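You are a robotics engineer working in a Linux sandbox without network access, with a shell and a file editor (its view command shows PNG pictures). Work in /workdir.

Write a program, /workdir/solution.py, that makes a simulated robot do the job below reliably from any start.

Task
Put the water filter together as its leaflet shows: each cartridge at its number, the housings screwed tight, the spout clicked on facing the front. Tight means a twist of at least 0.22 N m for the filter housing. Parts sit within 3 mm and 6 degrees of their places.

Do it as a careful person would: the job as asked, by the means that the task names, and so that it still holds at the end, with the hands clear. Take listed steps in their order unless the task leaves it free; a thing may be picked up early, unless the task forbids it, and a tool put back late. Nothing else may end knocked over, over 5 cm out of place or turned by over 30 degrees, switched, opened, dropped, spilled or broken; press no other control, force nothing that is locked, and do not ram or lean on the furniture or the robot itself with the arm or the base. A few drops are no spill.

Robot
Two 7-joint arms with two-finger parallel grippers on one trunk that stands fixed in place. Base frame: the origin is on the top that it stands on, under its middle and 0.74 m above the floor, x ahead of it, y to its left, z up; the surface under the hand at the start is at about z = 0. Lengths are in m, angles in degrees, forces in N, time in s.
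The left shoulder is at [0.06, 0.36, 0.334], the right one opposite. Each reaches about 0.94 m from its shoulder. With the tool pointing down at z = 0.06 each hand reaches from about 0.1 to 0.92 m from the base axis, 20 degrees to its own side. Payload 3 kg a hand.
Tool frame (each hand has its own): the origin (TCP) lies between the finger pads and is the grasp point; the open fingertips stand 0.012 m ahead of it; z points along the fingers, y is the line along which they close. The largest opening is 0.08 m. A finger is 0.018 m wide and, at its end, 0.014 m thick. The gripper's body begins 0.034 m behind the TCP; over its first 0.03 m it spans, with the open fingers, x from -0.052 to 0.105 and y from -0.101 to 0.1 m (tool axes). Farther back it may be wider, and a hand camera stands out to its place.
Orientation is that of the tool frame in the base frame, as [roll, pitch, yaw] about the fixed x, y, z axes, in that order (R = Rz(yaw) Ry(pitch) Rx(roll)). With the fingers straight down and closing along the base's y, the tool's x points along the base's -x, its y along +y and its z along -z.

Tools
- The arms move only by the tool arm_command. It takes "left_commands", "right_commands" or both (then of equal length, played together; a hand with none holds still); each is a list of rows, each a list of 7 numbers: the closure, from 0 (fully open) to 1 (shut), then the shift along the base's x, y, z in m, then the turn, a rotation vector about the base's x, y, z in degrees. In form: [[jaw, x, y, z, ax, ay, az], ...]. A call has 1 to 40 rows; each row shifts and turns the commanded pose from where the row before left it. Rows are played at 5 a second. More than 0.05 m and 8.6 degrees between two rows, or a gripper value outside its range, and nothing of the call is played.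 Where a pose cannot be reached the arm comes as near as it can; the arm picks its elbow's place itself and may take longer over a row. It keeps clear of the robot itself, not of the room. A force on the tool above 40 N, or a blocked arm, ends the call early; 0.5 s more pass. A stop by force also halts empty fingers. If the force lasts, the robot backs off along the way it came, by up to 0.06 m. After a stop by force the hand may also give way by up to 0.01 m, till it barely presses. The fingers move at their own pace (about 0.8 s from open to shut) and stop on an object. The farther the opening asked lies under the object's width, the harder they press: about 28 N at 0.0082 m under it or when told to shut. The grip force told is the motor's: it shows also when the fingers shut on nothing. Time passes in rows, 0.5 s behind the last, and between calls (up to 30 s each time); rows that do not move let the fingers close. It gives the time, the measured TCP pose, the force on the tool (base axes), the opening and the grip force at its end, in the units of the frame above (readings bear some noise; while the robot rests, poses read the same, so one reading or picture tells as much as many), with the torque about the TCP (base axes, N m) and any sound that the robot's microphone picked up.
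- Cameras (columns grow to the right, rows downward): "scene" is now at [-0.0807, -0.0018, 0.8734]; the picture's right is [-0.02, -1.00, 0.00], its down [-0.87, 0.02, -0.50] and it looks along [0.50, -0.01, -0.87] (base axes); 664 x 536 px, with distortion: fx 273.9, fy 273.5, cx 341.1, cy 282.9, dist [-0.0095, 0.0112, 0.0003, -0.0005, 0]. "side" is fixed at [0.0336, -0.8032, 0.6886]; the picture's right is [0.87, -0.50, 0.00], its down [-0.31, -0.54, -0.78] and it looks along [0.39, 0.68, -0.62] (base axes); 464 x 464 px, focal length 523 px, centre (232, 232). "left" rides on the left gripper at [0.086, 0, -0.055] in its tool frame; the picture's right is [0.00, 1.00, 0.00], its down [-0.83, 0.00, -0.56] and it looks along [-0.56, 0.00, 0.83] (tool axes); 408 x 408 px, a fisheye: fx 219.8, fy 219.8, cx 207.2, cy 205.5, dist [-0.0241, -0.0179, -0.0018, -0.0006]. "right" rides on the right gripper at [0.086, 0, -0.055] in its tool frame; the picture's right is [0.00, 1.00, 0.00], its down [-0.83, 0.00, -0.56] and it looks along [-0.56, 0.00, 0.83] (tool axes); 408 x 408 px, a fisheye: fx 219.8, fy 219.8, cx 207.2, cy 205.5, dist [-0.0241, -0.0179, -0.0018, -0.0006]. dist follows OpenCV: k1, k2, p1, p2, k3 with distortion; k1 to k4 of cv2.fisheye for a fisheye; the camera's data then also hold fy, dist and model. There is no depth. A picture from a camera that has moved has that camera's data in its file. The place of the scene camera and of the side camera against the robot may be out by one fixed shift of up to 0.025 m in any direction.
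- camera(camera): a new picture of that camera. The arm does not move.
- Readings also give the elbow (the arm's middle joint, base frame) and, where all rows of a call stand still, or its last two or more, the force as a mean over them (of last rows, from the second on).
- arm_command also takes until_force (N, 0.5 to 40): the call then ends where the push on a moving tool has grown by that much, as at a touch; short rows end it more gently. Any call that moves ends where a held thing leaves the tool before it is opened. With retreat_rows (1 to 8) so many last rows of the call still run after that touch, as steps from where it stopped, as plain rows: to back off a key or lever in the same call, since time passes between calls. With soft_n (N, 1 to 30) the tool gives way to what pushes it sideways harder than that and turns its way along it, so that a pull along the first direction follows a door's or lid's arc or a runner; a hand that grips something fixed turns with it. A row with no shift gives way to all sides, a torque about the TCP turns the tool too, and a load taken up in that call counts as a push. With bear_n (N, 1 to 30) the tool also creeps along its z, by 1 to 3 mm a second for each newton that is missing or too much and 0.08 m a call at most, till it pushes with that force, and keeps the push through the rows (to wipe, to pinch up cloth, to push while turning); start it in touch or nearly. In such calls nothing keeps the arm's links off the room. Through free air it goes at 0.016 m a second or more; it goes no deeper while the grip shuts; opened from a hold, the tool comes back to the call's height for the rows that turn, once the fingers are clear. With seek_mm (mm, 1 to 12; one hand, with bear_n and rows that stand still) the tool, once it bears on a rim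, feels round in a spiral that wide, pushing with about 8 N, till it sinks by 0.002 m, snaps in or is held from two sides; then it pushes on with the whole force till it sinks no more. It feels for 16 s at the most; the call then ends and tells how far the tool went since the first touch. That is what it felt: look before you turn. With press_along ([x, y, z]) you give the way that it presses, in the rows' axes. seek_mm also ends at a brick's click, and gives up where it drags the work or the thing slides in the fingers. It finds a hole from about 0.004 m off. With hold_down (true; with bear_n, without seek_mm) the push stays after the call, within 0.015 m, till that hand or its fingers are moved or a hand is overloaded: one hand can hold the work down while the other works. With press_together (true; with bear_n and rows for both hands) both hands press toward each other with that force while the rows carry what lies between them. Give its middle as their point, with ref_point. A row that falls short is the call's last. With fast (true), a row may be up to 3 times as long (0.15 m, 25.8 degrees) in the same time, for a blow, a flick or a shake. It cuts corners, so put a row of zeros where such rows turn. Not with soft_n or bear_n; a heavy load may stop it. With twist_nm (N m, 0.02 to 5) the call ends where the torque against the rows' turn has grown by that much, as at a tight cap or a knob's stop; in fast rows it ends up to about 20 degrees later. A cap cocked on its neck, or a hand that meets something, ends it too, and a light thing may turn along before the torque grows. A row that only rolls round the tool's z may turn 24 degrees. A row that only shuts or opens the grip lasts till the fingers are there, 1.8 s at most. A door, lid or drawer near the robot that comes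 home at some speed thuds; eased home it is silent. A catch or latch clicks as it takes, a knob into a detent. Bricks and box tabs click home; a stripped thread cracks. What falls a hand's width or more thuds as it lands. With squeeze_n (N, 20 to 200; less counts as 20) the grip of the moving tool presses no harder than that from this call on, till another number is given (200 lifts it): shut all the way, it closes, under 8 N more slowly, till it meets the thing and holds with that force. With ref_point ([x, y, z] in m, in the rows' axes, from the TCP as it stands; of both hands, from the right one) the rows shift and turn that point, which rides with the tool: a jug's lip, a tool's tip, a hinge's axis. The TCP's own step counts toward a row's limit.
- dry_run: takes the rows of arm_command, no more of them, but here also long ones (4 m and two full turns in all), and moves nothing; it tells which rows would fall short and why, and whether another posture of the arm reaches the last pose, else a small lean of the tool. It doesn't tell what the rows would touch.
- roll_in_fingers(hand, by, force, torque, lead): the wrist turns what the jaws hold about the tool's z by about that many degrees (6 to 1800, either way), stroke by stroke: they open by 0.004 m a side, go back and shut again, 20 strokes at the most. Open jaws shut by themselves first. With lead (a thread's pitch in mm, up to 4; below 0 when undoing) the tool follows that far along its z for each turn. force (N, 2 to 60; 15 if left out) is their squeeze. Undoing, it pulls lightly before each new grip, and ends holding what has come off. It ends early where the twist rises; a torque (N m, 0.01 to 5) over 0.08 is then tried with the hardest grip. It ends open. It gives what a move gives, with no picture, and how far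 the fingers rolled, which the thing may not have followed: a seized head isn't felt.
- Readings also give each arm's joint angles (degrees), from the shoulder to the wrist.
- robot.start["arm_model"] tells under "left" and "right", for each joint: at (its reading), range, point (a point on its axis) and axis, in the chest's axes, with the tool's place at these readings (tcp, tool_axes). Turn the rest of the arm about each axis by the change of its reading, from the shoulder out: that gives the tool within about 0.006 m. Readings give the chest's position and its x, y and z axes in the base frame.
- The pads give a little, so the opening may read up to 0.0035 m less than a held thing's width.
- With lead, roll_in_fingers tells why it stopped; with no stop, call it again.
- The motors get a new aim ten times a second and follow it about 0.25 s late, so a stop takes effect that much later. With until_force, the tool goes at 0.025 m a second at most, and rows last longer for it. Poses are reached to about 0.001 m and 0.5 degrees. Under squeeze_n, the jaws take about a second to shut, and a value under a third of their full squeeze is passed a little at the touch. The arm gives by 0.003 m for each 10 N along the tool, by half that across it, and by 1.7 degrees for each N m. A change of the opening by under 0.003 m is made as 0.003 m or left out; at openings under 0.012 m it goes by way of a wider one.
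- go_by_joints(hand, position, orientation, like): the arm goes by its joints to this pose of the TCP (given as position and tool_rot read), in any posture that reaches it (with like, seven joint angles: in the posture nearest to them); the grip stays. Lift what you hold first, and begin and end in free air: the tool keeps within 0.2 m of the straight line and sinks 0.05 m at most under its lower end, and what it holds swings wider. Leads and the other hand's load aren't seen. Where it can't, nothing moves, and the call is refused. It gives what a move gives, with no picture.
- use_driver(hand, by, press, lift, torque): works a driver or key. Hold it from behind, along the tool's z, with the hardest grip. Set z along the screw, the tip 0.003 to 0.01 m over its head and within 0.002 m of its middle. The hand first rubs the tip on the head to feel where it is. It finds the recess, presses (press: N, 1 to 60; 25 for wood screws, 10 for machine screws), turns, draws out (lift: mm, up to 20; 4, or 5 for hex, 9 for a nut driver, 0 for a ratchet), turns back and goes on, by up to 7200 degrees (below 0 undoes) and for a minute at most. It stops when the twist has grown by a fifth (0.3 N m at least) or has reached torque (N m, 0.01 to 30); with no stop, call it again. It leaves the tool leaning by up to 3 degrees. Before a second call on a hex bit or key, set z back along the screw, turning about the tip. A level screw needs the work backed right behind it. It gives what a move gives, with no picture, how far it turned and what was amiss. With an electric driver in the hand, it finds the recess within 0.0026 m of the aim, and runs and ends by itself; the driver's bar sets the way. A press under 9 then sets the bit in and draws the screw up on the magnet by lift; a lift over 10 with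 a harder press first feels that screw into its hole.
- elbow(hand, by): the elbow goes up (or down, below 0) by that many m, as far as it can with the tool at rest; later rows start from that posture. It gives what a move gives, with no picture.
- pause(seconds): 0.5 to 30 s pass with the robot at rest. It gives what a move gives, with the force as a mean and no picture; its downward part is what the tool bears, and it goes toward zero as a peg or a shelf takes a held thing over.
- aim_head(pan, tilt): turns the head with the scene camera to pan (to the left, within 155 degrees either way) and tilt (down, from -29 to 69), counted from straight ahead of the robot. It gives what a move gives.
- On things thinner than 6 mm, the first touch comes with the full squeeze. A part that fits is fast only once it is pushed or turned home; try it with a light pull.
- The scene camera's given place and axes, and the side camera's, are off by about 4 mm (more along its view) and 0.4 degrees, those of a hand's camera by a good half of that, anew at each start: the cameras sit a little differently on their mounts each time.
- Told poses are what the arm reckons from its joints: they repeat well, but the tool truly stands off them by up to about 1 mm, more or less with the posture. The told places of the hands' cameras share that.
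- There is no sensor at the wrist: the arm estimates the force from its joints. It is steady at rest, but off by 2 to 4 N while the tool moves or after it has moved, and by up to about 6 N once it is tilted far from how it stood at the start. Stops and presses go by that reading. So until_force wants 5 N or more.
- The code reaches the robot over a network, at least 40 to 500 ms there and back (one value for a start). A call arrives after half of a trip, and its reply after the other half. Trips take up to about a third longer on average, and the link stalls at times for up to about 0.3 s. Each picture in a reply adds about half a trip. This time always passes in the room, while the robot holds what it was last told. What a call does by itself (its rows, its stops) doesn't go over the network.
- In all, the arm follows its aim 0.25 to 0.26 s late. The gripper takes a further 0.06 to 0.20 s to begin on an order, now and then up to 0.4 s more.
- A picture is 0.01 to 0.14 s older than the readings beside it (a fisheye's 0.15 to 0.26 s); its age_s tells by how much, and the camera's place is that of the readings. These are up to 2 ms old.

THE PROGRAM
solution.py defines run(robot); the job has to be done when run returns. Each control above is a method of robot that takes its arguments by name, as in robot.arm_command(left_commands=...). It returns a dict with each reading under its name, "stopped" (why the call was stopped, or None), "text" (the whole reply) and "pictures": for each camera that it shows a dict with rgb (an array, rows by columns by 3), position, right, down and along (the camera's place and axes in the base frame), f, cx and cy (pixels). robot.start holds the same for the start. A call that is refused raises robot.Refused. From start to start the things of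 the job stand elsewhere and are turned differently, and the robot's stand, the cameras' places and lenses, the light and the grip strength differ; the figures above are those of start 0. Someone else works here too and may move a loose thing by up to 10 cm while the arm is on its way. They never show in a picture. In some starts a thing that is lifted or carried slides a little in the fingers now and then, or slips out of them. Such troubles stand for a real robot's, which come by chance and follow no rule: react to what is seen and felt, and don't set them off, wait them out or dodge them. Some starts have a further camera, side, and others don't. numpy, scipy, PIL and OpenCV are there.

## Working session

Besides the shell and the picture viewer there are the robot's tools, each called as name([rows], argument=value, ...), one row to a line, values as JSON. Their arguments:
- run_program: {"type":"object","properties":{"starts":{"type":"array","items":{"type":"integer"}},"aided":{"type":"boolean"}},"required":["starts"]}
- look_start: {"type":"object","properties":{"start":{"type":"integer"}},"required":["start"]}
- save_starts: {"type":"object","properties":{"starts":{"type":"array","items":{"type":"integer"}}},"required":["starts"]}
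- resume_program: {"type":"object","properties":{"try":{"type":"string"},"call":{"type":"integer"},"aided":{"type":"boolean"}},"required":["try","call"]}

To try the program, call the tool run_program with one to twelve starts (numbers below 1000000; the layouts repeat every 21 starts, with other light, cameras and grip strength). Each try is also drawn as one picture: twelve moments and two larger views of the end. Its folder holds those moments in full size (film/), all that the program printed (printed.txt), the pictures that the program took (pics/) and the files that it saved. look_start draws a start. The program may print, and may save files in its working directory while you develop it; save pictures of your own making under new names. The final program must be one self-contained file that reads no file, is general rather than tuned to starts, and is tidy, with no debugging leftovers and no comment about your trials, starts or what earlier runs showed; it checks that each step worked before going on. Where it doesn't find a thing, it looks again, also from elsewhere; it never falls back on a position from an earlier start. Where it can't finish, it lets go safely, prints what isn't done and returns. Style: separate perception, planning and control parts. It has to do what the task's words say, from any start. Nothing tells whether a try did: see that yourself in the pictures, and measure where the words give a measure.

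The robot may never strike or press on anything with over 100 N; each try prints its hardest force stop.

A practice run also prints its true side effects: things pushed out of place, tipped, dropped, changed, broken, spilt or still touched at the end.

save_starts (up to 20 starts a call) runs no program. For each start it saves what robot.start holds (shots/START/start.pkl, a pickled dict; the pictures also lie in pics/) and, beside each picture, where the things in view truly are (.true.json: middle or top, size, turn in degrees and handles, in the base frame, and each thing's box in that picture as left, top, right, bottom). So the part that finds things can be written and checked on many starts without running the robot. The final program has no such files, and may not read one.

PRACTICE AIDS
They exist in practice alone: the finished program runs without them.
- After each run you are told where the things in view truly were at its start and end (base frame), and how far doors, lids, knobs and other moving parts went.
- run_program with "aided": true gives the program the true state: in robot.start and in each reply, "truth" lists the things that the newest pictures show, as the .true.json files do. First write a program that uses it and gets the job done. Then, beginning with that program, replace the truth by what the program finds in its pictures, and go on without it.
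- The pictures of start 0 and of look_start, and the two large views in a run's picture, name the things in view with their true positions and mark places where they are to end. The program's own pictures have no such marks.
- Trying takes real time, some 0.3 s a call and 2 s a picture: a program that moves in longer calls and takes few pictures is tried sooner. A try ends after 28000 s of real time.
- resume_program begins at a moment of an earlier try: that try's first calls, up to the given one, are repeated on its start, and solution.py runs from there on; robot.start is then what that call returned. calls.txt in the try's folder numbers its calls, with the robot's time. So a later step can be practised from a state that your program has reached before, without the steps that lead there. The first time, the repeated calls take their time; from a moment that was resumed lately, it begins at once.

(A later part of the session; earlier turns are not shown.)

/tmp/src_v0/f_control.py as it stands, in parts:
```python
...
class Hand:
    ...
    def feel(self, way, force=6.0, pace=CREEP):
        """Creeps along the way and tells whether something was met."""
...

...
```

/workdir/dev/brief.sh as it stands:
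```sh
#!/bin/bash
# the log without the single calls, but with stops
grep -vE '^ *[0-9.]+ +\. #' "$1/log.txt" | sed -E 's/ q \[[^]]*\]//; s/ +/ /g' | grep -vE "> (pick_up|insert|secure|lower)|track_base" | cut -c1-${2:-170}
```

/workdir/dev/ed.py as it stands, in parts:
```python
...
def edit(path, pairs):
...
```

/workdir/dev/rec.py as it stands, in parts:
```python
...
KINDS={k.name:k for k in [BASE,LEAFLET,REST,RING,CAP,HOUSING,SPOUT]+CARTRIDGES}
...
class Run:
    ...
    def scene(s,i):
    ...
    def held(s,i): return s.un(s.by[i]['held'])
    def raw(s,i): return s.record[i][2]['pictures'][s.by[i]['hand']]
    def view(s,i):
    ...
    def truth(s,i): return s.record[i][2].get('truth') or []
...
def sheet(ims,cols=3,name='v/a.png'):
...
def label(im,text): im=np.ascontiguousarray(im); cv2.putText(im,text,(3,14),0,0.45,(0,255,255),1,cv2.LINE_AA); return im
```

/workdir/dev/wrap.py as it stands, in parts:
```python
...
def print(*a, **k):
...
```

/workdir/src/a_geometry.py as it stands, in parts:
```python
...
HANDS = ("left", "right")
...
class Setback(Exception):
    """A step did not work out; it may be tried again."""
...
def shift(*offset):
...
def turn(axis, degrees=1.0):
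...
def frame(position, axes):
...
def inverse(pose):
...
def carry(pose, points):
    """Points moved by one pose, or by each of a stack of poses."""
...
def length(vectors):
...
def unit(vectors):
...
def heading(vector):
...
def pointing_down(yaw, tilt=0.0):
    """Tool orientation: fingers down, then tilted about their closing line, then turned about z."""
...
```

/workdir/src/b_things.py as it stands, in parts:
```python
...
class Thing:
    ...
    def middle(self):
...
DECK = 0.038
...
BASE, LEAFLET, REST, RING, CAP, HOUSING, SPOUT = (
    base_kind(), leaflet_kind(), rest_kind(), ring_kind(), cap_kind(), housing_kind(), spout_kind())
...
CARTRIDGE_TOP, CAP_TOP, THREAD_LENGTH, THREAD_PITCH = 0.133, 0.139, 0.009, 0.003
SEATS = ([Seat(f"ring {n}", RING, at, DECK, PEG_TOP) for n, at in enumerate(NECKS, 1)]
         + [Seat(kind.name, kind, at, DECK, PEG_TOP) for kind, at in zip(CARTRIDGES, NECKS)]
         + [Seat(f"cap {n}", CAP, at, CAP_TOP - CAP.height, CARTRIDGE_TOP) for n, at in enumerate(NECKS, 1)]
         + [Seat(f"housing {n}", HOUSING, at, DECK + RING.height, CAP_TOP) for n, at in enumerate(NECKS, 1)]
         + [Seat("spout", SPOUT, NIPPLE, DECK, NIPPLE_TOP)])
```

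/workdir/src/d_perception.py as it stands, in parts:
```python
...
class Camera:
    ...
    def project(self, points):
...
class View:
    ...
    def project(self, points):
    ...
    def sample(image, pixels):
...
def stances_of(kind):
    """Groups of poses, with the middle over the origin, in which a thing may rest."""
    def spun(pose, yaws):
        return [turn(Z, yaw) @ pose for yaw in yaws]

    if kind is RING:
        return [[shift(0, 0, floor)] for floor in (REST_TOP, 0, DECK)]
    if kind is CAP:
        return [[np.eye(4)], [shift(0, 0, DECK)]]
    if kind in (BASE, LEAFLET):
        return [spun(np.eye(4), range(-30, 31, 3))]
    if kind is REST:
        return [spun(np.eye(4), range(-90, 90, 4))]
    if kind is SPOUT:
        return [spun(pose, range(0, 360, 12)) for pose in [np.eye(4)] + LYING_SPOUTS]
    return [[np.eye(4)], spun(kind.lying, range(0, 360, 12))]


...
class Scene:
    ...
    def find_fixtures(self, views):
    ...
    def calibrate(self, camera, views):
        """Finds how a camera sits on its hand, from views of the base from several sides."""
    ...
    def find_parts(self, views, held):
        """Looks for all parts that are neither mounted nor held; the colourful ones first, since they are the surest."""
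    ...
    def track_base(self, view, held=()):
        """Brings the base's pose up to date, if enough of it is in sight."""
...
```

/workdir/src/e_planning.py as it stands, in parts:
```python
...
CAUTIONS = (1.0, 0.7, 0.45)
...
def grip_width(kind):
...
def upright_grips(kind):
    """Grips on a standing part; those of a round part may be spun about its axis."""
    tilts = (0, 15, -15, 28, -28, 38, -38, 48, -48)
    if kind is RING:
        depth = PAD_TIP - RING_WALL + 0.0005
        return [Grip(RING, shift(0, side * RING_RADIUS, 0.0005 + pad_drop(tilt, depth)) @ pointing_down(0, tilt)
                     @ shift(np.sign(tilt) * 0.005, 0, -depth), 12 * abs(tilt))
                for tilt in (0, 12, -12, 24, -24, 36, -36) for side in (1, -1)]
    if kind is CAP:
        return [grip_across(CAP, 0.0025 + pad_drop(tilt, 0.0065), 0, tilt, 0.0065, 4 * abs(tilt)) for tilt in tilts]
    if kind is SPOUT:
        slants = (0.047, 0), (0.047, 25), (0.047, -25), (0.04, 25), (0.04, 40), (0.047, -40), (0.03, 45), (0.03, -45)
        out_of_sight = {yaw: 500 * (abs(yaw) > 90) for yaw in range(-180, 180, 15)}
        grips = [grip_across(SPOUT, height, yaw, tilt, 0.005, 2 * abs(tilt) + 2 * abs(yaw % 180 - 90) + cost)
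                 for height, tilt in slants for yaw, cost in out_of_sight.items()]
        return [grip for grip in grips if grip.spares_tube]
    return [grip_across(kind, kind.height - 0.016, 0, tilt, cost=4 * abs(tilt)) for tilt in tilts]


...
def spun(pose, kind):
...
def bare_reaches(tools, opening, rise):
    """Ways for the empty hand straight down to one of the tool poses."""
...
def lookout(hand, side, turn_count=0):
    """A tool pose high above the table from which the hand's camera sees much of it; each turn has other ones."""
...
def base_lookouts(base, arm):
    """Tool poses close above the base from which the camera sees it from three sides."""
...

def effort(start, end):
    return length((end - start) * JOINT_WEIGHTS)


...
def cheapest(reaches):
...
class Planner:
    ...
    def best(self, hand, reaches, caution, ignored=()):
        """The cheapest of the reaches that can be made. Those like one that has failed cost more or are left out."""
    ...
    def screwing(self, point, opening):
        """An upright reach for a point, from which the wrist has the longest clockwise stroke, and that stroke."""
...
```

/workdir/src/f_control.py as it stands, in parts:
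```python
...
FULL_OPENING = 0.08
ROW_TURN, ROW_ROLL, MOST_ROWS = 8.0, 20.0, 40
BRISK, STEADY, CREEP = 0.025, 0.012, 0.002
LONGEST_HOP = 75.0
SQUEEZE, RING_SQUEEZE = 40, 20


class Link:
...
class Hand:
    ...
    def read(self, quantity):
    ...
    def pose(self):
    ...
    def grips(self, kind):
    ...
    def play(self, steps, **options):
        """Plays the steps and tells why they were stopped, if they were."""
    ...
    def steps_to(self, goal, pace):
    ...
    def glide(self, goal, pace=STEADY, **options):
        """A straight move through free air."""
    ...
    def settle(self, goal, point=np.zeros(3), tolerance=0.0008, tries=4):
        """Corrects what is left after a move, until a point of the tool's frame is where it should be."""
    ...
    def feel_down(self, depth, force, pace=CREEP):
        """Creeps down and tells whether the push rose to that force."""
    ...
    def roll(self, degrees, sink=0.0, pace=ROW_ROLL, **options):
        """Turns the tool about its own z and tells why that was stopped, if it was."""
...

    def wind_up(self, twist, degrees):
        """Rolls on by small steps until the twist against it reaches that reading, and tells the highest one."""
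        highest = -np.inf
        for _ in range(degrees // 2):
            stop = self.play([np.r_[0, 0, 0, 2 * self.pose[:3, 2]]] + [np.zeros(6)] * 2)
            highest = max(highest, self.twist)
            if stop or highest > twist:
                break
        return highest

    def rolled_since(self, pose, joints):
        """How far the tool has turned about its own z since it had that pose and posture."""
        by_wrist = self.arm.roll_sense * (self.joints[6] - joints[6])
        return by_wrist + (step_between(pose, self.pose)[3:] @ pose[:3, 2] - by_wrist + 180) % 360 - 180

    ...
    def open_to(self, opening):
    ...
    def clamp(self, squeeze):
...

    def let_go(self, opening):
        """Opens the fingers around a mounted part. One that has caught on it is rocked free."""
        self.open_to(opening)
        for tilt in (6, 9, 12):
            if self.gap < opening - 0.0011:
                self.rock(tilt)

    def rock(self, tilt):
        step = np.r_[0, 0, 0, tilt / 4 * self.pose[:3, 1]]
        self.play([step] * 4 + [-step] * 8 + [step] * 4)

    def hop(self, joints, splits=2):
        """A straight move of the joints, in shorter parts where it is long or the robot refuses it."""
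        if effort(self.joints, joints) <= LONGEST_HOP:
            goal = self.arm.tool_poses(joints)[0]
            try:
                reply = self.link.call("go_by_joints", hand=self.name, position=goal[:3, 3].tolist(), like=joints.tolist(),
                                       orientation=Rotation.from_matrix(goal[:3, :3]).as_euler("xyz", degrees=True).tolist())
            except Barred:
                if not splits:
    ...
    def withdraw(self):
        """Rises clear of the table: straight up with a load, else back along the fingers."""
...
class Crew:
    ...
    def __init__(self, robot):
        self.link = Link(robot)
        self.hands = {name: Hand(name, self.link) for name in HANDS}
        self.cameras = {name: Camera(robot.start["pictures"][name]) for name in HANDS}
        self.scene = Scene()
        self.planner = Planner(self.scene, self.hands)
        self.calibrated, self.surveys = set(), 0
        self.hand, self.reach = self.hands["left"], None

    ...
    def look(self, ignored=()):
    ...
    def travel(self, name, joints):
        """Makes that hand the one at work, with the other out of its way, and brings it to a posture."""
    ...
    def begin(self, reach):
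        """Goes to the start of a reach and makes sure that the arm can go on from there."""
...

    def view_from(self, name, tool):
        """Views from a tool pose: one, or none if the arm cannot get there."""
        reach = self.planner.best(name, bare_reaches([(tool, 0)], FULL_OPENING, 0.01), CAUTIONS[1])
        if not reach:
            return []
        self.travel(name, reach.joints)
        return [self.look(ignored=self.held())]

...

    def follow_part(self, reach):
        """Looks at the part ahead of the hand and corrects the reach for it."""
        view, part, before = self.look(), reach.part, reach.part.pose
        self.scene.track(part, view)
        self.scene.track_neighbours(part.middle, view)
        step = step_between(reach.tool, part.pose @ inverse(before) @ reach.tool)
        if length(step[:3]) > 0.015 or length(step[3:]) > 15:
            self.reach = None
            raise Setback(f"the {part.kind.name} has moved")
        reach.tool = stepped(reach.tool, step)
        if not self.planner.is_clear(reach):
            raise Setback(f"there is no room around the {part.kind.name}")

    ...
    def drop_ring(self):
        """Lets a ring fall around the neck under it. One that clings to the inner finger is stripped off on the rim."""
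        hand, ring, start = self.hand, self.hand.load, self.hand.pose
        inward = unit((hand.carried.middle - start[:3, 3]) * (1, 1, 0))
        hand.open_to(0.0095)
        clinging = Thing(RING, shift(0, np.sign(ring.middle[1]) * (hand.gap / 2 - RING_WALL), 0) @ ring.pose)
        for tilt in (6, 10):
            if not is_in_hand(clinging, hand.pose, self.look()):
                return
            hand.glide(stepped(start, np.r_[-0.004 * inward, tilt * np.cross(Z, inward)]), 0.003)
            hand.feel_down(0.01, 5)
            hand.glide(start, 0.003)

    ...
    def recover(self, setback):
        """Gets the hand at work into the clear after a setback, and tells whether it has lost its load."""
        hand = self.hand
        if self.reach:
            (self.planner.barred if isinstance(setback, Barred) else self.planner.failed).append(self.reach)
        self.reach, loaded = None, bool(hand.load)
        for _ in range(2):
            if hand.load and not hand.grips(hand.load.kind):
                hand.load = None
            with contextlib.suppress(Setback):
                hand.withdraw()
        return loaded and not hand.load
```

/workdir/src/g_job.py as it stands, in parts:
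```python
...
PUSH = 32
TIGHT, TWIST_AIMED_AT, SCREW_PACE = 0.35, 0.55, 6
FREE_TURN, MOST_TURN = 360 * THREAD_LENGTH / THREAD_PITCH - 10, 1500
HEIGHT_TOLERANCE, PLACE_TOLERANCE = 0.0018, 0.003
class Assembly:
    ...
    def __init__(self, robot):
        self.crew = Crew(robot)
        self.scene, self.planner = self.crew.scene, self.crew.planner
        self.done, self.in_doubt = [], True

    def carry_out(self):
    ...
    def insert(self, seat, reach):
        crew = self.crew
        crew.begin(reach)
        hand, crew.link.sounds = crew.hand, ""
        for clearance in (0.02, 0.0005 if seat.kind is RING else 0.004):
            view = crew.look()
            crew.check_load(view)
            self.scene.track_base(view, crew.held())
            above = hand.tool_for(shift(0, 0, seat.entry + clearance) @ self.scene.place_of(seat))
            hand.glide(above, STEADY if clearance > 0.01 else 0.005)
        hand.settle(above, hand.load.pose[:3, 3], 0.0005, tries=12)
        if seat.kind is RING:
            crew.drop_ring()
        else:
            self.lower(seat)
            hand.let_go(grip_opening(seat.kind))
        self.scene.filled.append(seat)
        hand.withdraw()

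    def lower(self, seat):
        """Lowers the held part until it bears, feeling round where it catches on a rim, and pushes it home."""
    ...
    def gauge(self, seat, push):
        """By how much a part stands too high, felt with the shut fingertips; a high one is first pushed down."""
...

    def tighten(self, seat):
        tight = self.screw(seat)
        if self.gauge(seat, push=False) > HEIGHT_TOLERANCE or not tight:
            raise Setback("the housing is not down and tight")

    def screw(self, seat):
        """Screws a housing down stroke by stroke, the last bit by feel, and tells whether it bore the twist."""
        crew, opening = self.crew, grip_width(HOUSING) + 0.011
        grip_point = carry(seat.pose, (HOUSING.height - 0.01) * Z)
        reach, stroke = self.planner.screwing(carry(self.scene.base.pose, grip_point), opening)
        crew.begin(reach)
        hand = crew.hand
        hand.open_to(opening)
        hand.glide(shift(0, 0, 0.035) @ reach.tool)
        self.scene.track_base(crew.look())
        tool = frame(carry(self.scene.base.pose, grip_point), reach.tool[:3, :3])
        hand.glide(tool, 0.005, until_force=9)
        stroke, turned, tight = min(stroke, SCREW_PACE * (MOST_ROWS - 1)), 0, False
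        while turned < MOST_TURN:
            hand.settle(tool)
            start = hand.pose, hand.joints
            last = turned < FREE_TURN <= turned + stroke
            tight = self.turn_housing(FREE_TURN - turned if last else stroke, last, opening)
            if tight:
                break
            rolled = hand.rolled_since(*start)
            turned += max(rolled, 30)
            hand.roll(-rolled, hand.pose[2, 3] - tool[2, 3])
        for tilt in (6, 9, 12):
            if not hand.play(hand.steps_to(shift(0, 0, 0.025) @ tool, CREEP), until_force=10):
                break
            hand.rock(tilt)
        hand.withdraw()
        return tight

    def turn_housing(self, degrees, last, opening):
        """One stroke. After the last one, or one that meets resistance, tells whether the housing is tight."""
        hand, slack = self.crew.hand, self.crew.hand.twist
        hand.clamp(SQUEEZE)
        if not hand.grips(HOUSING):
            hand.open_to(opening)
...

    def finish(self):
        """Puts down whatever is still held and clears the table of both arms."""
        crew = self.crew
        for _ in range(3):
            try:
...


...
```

```bash
cd /workdir && dev/brief.sh runs/041_start6 150 | awk '$1>355 && $1<470' | head -24; cat > dev/q21.py <<'EOF'
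exec(open('/workdir/dev/rec.py').read())
ims=[]
for run in ('runs/041_start6','runs/041_start12'):
    r=Run(run)
    for l in r.looks:
        i=l['index']
        if l['stack'] and l['stack'][-1].startswith('pick_up cartridge') :
            k=KINDS[l['stack'][-1][8:]]; sc=r.scene(i); t=[x for x in sc.loose+r.held(i) if x.kind is k][0]
            v=r.view(i); p=v.project(t.middle[None])[0].round().astype(int); d=length(v.pose[:3,3]-t.middle); h=int(220*0.06/d)
            im=np.pad(r.raw(i)['rgb'],((200,200),(200,200),(0,0)))[p[1]+200-h:p[1]+200+h,p[0]+200-h:p[0]+200+h]
            ims.append(label(cv2.resize(im,(210,210),interpolation=cv2.INTER_CUBIC),'%d %.2f'%(i,d)))
    print([ (x['name'],x['tilt'],x['yaw']) for x in r.truth(r.looks[-1]['index']) if 'cartridge' in x['name']])
sheet(ims[:24],6)
EOF
OPENBLAS_NUM_THREADS=1 timeout 300 python3 dev/q21.py
```

```text
 359.2 cartridge 3: the left hand was stopped: stopped in row 5 (left hand): the held thing left the tool; the commanded pose is now the measured one
 359.2 > recover 
 360.6 > survey 
 374.8 = find_parts 
 374.8 = next_pick <left [354.1 391.1 81.9] tilt 15 yaw 45 cost 233> (2.0s)
 393.4 = track cartridge 3 at [353.9 390.9 47.5] lean 0.0 | err [ 0.9 -0.1 -0.5] true tilt 0 (0.1s)
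 396.3 = track cartridge 3 at [354.6 391.2 47.5] lean 0.0 | err [ 1.6 0.2 -0.5] true tilt 0 (0.1s)
 402.4 = check_load in tool [-9.1 0.2 34.6] [14.1 0.2] cartridge 3 at [383.2 420.2 195.9] lean 0.8 | err [ 1.2 1.2 -1.1] true tilt 0 (0.1s)
 402.4 = next_place <left [319.1 -68.2 121.3] tilt 14 yaw -60 cost 88> True (0.1s)
 404.5 = check_load in tool [-8.5 0.7 35.2] [13.8 0.2] cartridge 3 at [319. -69. 217.] lean 0.3 | err [ 1. -2. -2.] true tilt 1 (0.1s)
 406.9 = check_load in tool [-7.6 0.3 34.7] [13. 0.3] cartridge 3 at [319.8 -66.1 128.6] lean 0.5 | err [ 0.8 -1.1 -1.4] true tilt 1 (0.1s)
 430.9 = gauge 0.6 (0.1s)
 430.9 > complete cap 1
 430.9 = next_pick <right [ 496.6 -352.7 14.5] tilt 0 yaw 60 cost 190> (2.1s)
 438.2 = track cap at [ 496.5 -352.7 7. ] lean 0.0 | err [-1.5 -0.7 -0. ] true tilt 0 (0.1s)
 441.1 = track cap at [ 497.2 -352.3 7. ] lean 0.0 | err [-0.8 -0.3 -0. ] true tilt 0 (0.1s)
 448.0 = check_load in tool [0.2 0.3 8. ] [-1.1 -0.1] cap at [ 496.8 -352.3 156.2] lean 1.3 | err [-0.2 0.7 -0.8] true tilt 0 (0.1s)
 448.0 = next_place <right [320.3 112. 140. ] tilt -1 yaw 121 cost 106> True (0.1s)
 449.9 = check_load in tool [-0.3 0.6 8.3] [-1.6 -0.1] cap at [318.7 112.9 176.9] lean 0.8 | err [-1.3 -0.1 -1.1] true tilt 1 (0.1s)
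 451.2 = check_load in tool [-0.5 0.9 8.3] [-1.2 -0.1] cap at [320.2 111.9 159.7] lean 0.8 | err [-1.8 -0.1 -1.3] true tilt 2 (0.1s)
[('sediment cartridge', 0, -101.0), ('carbon cartridge', 1, -31.0), ('block cartridge', 0, -18.0)]
[('sediment cartridge', 0, -149.0), ('carbon cartridge', 0, -120.0), ('block cartridge', 0, -87.0)]
```

View /workdir/v/a.png

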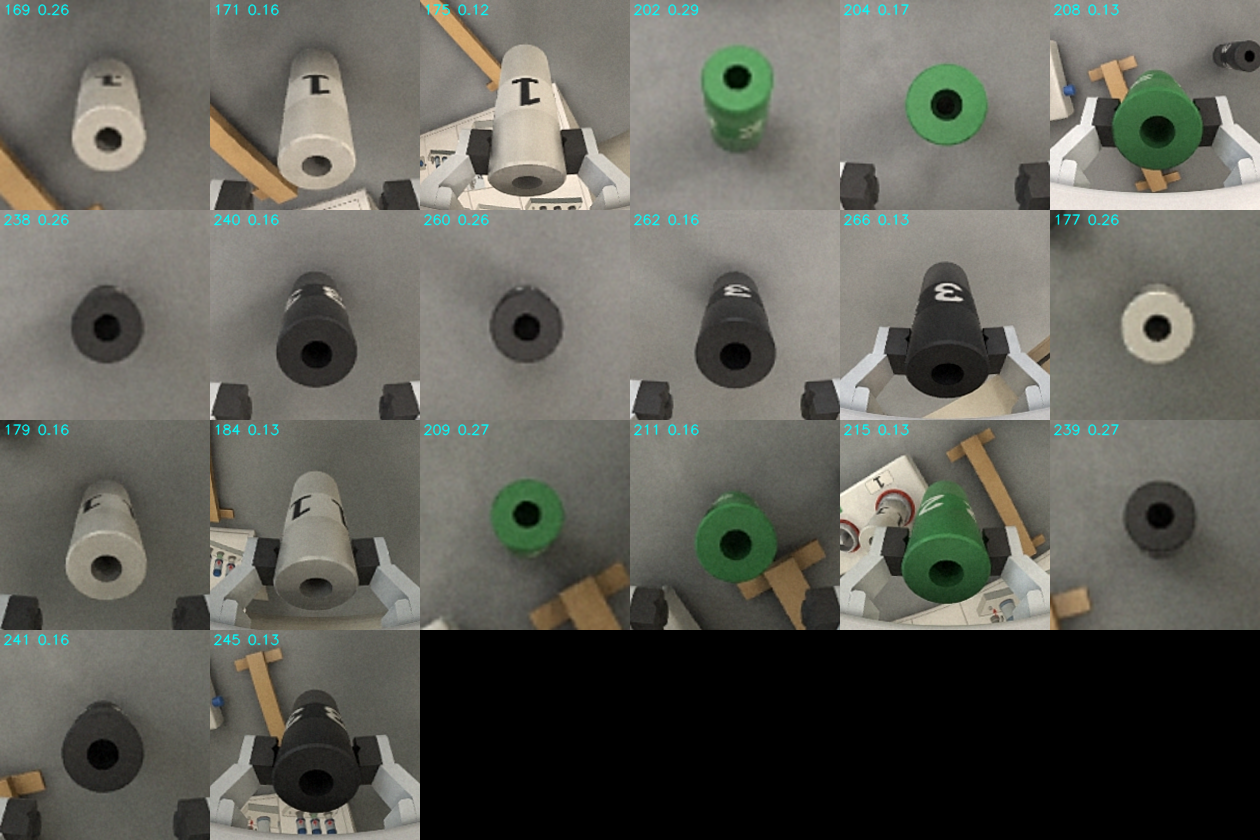

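```bash
cd /workdir && cat > dev/an_wind.py <<'EOF'
import sys; a=sys.argv[1:]; sys.argv=sys.argv[:1]
exec(open('/workdir/dev/rec.py').read())
for run in a:
    R=Run(run)
    for l in R.looks:
        if l['stack'] and l['stack'][-1].startswith('screw'):
            i=l['index']; p=l['tool'][:2,3]; h=l['hand']
            near=lambda j:[x for x in (R.record[j][2].get('truth') or [] if not isinstance(R.record[j][2],str) else []) if 'housing' in x['name'] and length(np.array(x['centre'][:2])-p)<0.01 and x['centre'][2]>0.08]
            y0=near(i)[0]['yaw'] if near(i) else None; seq=[]; prev=0
            for j in range(i+1,len(R.record)):
                n,k,r=R.record[j]
                if isinstance(r,str): continue
                if n=='go_by_joints': break
                if n!='arm_command': continue
                if 'squeeze_n' in k: slack=prev
                if len(k[h+'_commands'])==3 and not near(j)==[] and y0 is not None and not any(k[h+'_commands'][1][1:]):
                    seq.append('%d:%.2f'%((y0-near(j)[0]['yaw']+180)%360-180,r[h+'_moment'][2]-slack))
                prev=r[h+'_moment'][2]
            print(run[-2:],' '.join(seq[-8:]))
EOF
OPENBLAS_NUM_THREADS=1 timeout 400 python3 dev/an_wind.py runs/041_start{3,4,6,9,11,12,13}
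```

```text
t3 -6:0.26 -3:0.30 -2:0.23 0:0.32 2:0.35 4:0.43 6:0.52 7:0.97
t3 -5:-0.07 -3:0.00 -1:-0.09 1:-0.03 3:0.01 5:0.44 6:0.28 8:0.97
t3 16:-0.07 18:0.00 20:-0.08 22:-0.06 24:-0.09 26:-0.09 53:0.45 55:0.79
t4 -2:0.02 0:0.13 2:0.23 3:0.12 5:0.12 7:0.32 8:0.39 8:0.71
t4 -4:-0.05 -2:-0.03 0:-0.01 2:0.18 4:-0.06 5:0.27 7:0.46 9:0.66
t6 -8:0.18 -6:0.08 -3:0.19 -1:0.23 0:0.23 2:0.20 4:0.46 6:0.60
t6 -7:-0.05 -5:-0.13 -3:-0.12 -1:-0.06 1:0.03 3:0.05 4:0.39 6:0.55
t6 -3:0.04 0:0.00 2:0.05 4:0.21 5:0.42 6:0.47 7:0.50 8:1.18
t9 -8:0.20 -6:0.15 -4:0.20 -2:0.10 0:0.15 1:0.16 3:0.43 5:0.70
t9 -4:-0.07 -2:0.04 0:0.01 1:0.01 3:-0.06 5:0.38 6:0.23 7:0.84
t9 -6:0.39 -4:0.24 -2:0.36 0:0.23 2:0.29 4:0.45 5:0.52 6:0.80
11 0:-0.07 2:0.14 4:0.26 5:0.28 6:0.44 6:0.41 6:0.45 7:0.96
11 -6:0.16 -4:0.15 -2:0.10 0:0.17 2:0.26 4:0.11 5:0.44 6:0.67
11 -6:0.05 -4:0.20 -2:0.03 0:0.10 2:0.09 4:0.28 5:0.47 7:0.80
12 -7:0.14 -5:0.07 -3:0.15 -1:0.15 1:0.14 3:0.16 4:0.61
12 -5:-0.05 -3:0.12 -1:0.03 0:0.09 2:0.08 4:0.31 6:0.46 7:0.84
12 -4:0.03 -2:0.03 0:0.05 2:0.12 3:0.16 5:0.27 7:0.37 9:0.60
13 -2:0.03 0:0.06 2:0.04 4:0.26 5:0.23 6:0.28 6:0.23 6:0.61
13 1:0.25 3:0.27 0:0.28 2:0.38 4:0.18 5:0.47 7:0.54 8:0.78
13 -3:-0.09 -1:-0.04 1:0.11 3:0.17 5:0.25 6:0.37 6:0.46 7:0.90
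```

```bash
cd /workdir && cat dev/ed.py build.sh && cat src/a_geometry.py | sed -n 1,110p
```

```text
import re
def edit(path, pairs):
    s = open(path).read()
    for old, new in pairs:
        if isinstance(old, tuple):
            a = s.index(old[0]); b = s.index(old[1], a) if old[1] else len(s); s = s[:a] + new + s[b:]
        else:
            assert s.count(old) == 1, (path, s.count(old), old); s = s.replace(old, new)
    open(path, 'w').write(s)
#!/bin/bash
cd /workdir; cat src/[a-z]_*.py "$@" > solution.py; python -m py_compile solution.py && wc -l solution.py
"""Assembles the water filter: rings, cartridges, caps, housings, spout.

The file has five parts: geometry, the models of things and robot, perception, planning and control,
followed by the job itself. Lengths are in metres, angles in degrees, poses are 4 x 4 matrices.
"""
import contextlib
import copy
import functools
import itertools

import cv2
import numpy as np
from scipy.spatial import ConvexHull
from scipy.spatial.transform import Rotation

HANDS = ("left", "right")
X, Y, Z = np.eye(3)


class Setback(Exception):
    """A step did not work out; it may be tried again."""


class Lost(Setback):
    """Something is not where it was believed to be, so the table has to be looked over again."""


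class Barred(Setback):
    """An arm cannot get where it was meant to go."""


# ======================================================================================
# Geometry
# ======================================================================================

def shift(*offset):
    pose = np.eye(4)
    pose[:3, 3] = np.ravel(offset)
    return pose


def turn(axis, degrees=1.0):
    pose = np.eye(4)
    pose[:3, :3] = Rotation.from_rotvec(np.multiply(axis, degrees), degrees=True).as_matrix()
    return pose


def frame(position, axes):
    pose = shift(position)
    pose[:3, :3] = axes
    return pose


def inverse(pose):
    return frame(-pose[:3, 3] @ pose[:3, :3], pose[:3, :3].T)


def carry(pose, points):
    """Points moved by one pose, or by each of a stack of poses."""
    offset = pose[:3, 3] if pose.ndim == 2 else pose[:, None, :3, 3]
    return points @ np.swapaxes(pose[..., :3, :3], -1, -2) + offset


def length(vectors):
    return np.sqrt(np.einsum("...i,...i", vectors, vectors))


def unit(vectors):
    return vectors / (length(vectors)[..., None] + 1e-12)


def angle_between(a, b):
    return np.degrees(np.arccos(np.clip(unit(a) @ unit(b), -1, 1)))


def heading(vector):
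    return np.degrees(np.arctan2(vector[1], vector[0]))


def rotation_vectors(rotations):
    """Axis times angle, in radians, for a stack of rotation matrices."""
    sines = (rotations[:, (2, 0, 1), (1, 2, 0)] - rotations[:, (1, 2, 0), (2, 0, 1)]) / 2
    return unit(sines) * np.arctan2(length(sines), (np.trace(rotations, axis1=1, axis2=2) - 1) / 2)[:, None]


def step_between(start, goal):
    """Shift and rotation vector, in the base's axes, that lead from one pose to another."""
    rotation = Rotation.from_matrix(goal[:3, :3] @ start[:3, :3].T)
    return np.r_[goal[:3, 3] - start[:3, 3], rotation.as_rotvec(degrees=True)]


def stepped(pose, step):
    return frame(pose[:3, 3] + step[:3], turn(step[3:])[:3, :3] @ pose[:3, :3])


def pointing_down(yaw, tilt=0.0):
    """Tool orientation: fingers down, then tilted about their closing line, then turned about z."""
    return turn(Z, yaw) @ turn(Y, 180 + tilt)


def ramp(values, start, end):
    """0 at start, 1 at end, level beyond."""
    return np.clip((values - start) / (end - start), 0, 1)


def ring_of(count):
    angles = np.arange(count) * 2 * np.pi / count
    return np.c_[np.cos(angles), np.sin(angles), np.zeros(count)]
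```

```bash
cd /workdir && cp -r src /tmp/src_041 && cat > /tmp/e1.py <<'EOF'
exec(open('/workdir/dev/ed.py').read())
edit('/workdir/src/f_control.py', [
(('    def wind_up(self', '    def rolled_since'), '''    def wind_up(self, slack, rise, degrees):
        """Rolls on by small steps, and tells whether the twist against it rose by so much above that of free turning.

        `slack` is what the twist read with open fingers; the joints' own friction adds a little to it in turning.
        """
        twists, free = [slack], slack + JOINT_FRICTION / 2
        while degrees > 0:
            step = 1 if twists[-1] > free + rise / 3 else 2
            if self.play([np.r_[0, 0, 0, step * self.pose[:3, 2]]] + [np.zeros(6)] * 2):
                return False
            twists.append(self.twist)
            degrees -= step
            if len(twists) > 6:
                free = min(np.median(twists[1:-3]), slack + JOINT_FRICTION)
            if np.mean(twists[-2:]) > free + rise:
                return True
        return False

'''),
(('    def let_go(self', '    def rock('), '''    def let_go(self, opening):
        """Opens the fingers around a mounted part, and tells whether they came free without being rocked."""
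        self.open_to(opening)
        caught = self.gap < opening - 0.0011
        for tilt in (6, 9, 12):
            if self.gap < opening - 0.0011:
                self.rock(tilt)
        return not caught

    def slip_off(self):
        """Lifts the open fingers off a mounted part, and tells whether they came free without being rocked."""
        clear = shift(0, 0, 0.025) @ self.pose
        for tilt in (6, 9, 12):
            if not self.play(self.steps_to(clear, CREEP), until_force=10):
                return tilt == 6
            self.rock(tilt)
        return False

'''),
('SQUEEZE, RING_SQUEEZE = 40, 20\n', 'SQUEEZE, RING_SQUEEZE = 40, 20\nJOINT_FRICTION = 0.3\n'),
('            hand.feel_down(0.01, 5)\n', '            hand.feel_down(0.0045, 5, 0.001)\n'),
('        self.calibrated, self.surveys = set(), 0\n', '        self.calibrated, self.surveys, self.mishap = set(), 0, None\n'),
(('    def view_from(self', '    def follow_part'), '''    def view_from(self, hands, tools):
        """Views from the handiest of some tool poses: one, or none if no arm can get there."""
        reaches = bare_reaches([(tool, 0) for tool in tools], FULL_OPENING, 0.01)
        reach = cheapest(self.planner.best(name, reaches, CAUTIONS[1]) for name in hands)
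        if not reach:
            return []
        self.travel(reach.hand, reach.joints)
        return [self.look(ignored=self.held())]

    def survey(self):
        """Looks over the whole table, from other places each time, and closely where something has gone wrong."""
        self.surveys += 1
        views, mishap, self.mishap = [], self.mishap, None
        for tools in close_lookouts(mishap) if mishap is not None else []:
            views += self.view_from([self.hand.name], tools) or self.view_from(HANDS, tools)
        for side, name in (0.42, "right"), (0.42, "left"), (0.13, "left"), (0.13, "right"):
            views += self.view_from([name], [lookout(name, side, self.surveys - 1)])
            if side < 0.2 and name not in self.calibrated:
                self.scene.find_fixtures(views)
                for tool in base_lookouts(self.scene.base, self.hands[name].arm):
                    views += self.view_from([name], [tool])
                self.scene.calibrate(self.cameras[name], [view for view in views if view.camera is self.cameras[name]])
                self.calibrated.add(name)
        self.scene.find_parts(views, [thing.kind for thing in self.held()])

'''),
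('''            (self.planner.barred if isinstance(setback, Barred) else self.planner.failed).append(self.reach)
''', '''            (self.planner.barred if isinstance(setback, Barred) else self.planner.failed).append(self.reach)
            self.mishap = hand.pose[:3, 3]
'''),
])
edit('/workdir/src/e_planning.py', [
('def effort(start', '''def close_lookouts(point):
    """For each of three sides, tool poses from which the camera has a close, slanted view of the table under a point."""
    return [[shift(*point[:2], 0.22) @ pointing_down(side + yaw) @ shift(0.04, 0, 0) for yaw in (-30, 0, 30)]
            for side in (-120, 0, 120)]


def effort(start'''),
])
edit('/workdir/src/g_job.py', [
('TIGHT, TWIST_AIMED_AT, SCREW_PACE = 0.35, 0.55, 6', 'TIGHT, SCREW_PACE = 0.42, 6'),
(('    def tighten(self', '    def finish('), '''    def tighten(self, seat):
        tight = self.screw(seat)
        if self.gauge(seat, push=False) > HEIGHT_TOLERANCE or not tight:
            raise Setback("the housing is not down and tight")

    def screw(self, seat):
        """Screws a housing down stroke by stroke, the last bit by feel, and tells whether it was left tight."""
        crew, opening = self.crew, grip_width(HOUSING) + 0.011
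        grip_point = carry(seat.pose, (HOUSING.height - 0.01) * Z)
        reach, stroke = self.planner.screwing(carry(self.scene.base.pose, grip_point), opening)
        crew.begin(reach)
        hand = crew.hand
        hand.open_to(opening)
        hand.glide(shift(0, 0, 0.035) @ reach.tool)
        self.scene.track_base(crew.look())
        tool = frame(carry(self.scene.base.pose, grip_point), reach.tool[:3, :3])
        hand.glide(tool, 0.005, until_force=9)
        stroke, tight, free = min(stroke, SCREW_PACE * (MOST_ROWS - 1)) - WIND_UP, False, True
        for _ in range(int(MOST_TURN / stroke) + 1):
            hand.settle(tool)
            start = hand.pose, hand.joints
            tight = self.turn_housing(seat, stroke, opening)
            free = hand.let_go(opening)
            if tight or not free:
                break
            hand.roll(-hand.rolled_since(*start), hand.pose[2, 3] - tool[2, 3])
        free &= hand.slip_off()
        hand.withdraw()
        return tight and free

    def turn_housing(self, seat, stroke, opening):
        """One stroke: brisk while the thread is known to run free, then by feel. Tells whether the housing got tight."""
        hand, slack = self.crew.hand, self.crew.hand.twist
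        hand.clamp(SQUEEZE)
        if not hand.grips(HOUSING):
            hand.open_to(opening)
            raise Setback("the fingers missed the housing")
        start, left = (hand.pose, hand.joints), FREE_TURN - self.turned[seat]
        degrees = min(stroke, left if left > -2 * WIND_UP else stroke)
        stopped = degrees > 0 and hand.roll(degrees, THREAD_PITCH * degrees / 360, SCREW_PACE, twist_nm=0.45)
        tight = bool(stopped or degrees < stroke) and hand.wind_up(slack, TIGHT, WIND_UP)
        self.turned[seat] = FREE_TURN if tight else self.turned[seat] + hand.rolled_since(*start)
        return tight

'''),
('FREE_TURN, MOST_TURN = 360 * THREAD_LENGTH / THREAD_PITCH - 10, 1500', 'FREE_TURN, MOST_TURN, WIND_UP = 360 * THREAD_LENGTH / THREAD_PITCH - 10, 1500, 35'),
('        self.done, self.in_doubt = [], True\n', '        self.done, self.in_doubt, self.turned = [], True, dict.fromkeys(SEATS, 0.0)\n'),
('''        self.scene.filled.append(seat)
        hand.withdraw()
''', '''        self.scene.filled.append(seat)
        self.turned[seat] = 0.0
        hand.withdraw()
'''),
])
edit('/workdir/src/d_perception.py', [
('''    if kind is CAP:
        return [[np.eye(4)], [shift(0, 0, DECK)]]
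''', '''    if kind is CAP:
        return [[np.eye(4)], [shift(0, 0, DECK)], spun(kind.lying, range(0, 180, 12))]
'''),
('''    return [[np.eye(4)], spun(kind.lying, range(0, 360, 12))]
''', '''    return [[np.eye(4)], spun(kind.lying, range(0, 360, 12))] + [[kind.inverted]] * (kind is HOUSING)
'''),
])
EOF
python3 /tmp/e1.py && grep -n "free_roll" -A7 src/e_planning.py | head -9
```

```text
321:    def free_roll(self, reach):
322-        """How far the last joint alone can turn the tool clockwise at the end of a reach, less a reserve."""
323-        arm = self.arm
324-        joints = arm.solve(reach.tool, reach.joints)[0] + np.outer(np.arange(0, 320, 10), arm.roll_sense * np.eye(7)[6])
325-        slack = self.robot_slack(*arm.placed_balls(joints, COARSE_HAND))
326-        in_range = (joints[:, 6] > arm.low[6] + 5) & (joints[:, 6] < arm.high[6] - 5)
327-        return 10 * np.argmin(np.r_[(slack > 0) & in_range, False]) - 45
328-
--
```

```bash
cd /workdir && cat > dev/q22.py <<'EOF'
exec(open('/workdir/dev/rec.py').read())
ims={1:[],2:[],3:[]}
ang=np.radians(np.arange(0,360,1.5)); zs=np.arange(0.07,0.025,-0.00044)
P=np.stack(np.broadcast_arrays(0.0168*np.cos(ang)[None],0.0168*np.sin(ang)[None],zs[:,None]),-1)
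for run in ['runs/041_start%d'%k for k in (3,4,6,9,11,12,13)]+['runs/037_start%d'%k for k in (0,2,5,7,8,10)]:
    r=Run(run)
    for l in r.looks:
        i=l['index']
        if l['stack'] and l['stack'][-1].startswith('insert cartridge') and l['held']:
            t=r.held(i)[0]; v=r.view(i); eye=carry(inverse(t.pose),v.pose[:3,3])
            t=Thing(t.kind,t.pose@turn(Z,heading(eye)-180)); eye=carry(inverse(t.pose),v.pose[:3,3])
            facing=np.sum(unit(eye-P)*unit(P*(1,1,0)),-1)
            im=v.sample(r.raw(i)['rgb'],v.project(carry(t.pose,P)))*(facing>0.1)[...,None]
            ims[int(t.kind.name[-1])].append((facing.max(),im.astype(np.uint8)[:,55:185]))
    del r
out=[]
for k in ims:
    best=sorted(ims[k],key=lambda p:-p[0])[:10:2]
    out+=[label(cv2.resize(b[1],None,fx=2,fy=2,interpolation=cv2.INTER_CUBIC),'%.2f'%b[0]) for b in best]
sheet(out,5)
EOF
OPENBLAS_NUM_THREADS=1 timeout 500 python3 dev/q22.py; fc-list | grep -i -E "bold" | head -5; python3 -c "import matplotlib; print(matplotlib.__file__)"
```

```text
bash: fc-list: command not found
Traceback (most recent call last):
  File "<string>", line 1, in <module>
    import matplotlib; print(matplotlib.__file__)
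    ^^^^^^^^^^^^^^^^^
ModuleNotFoundError: No module named 'matplotlib'
```

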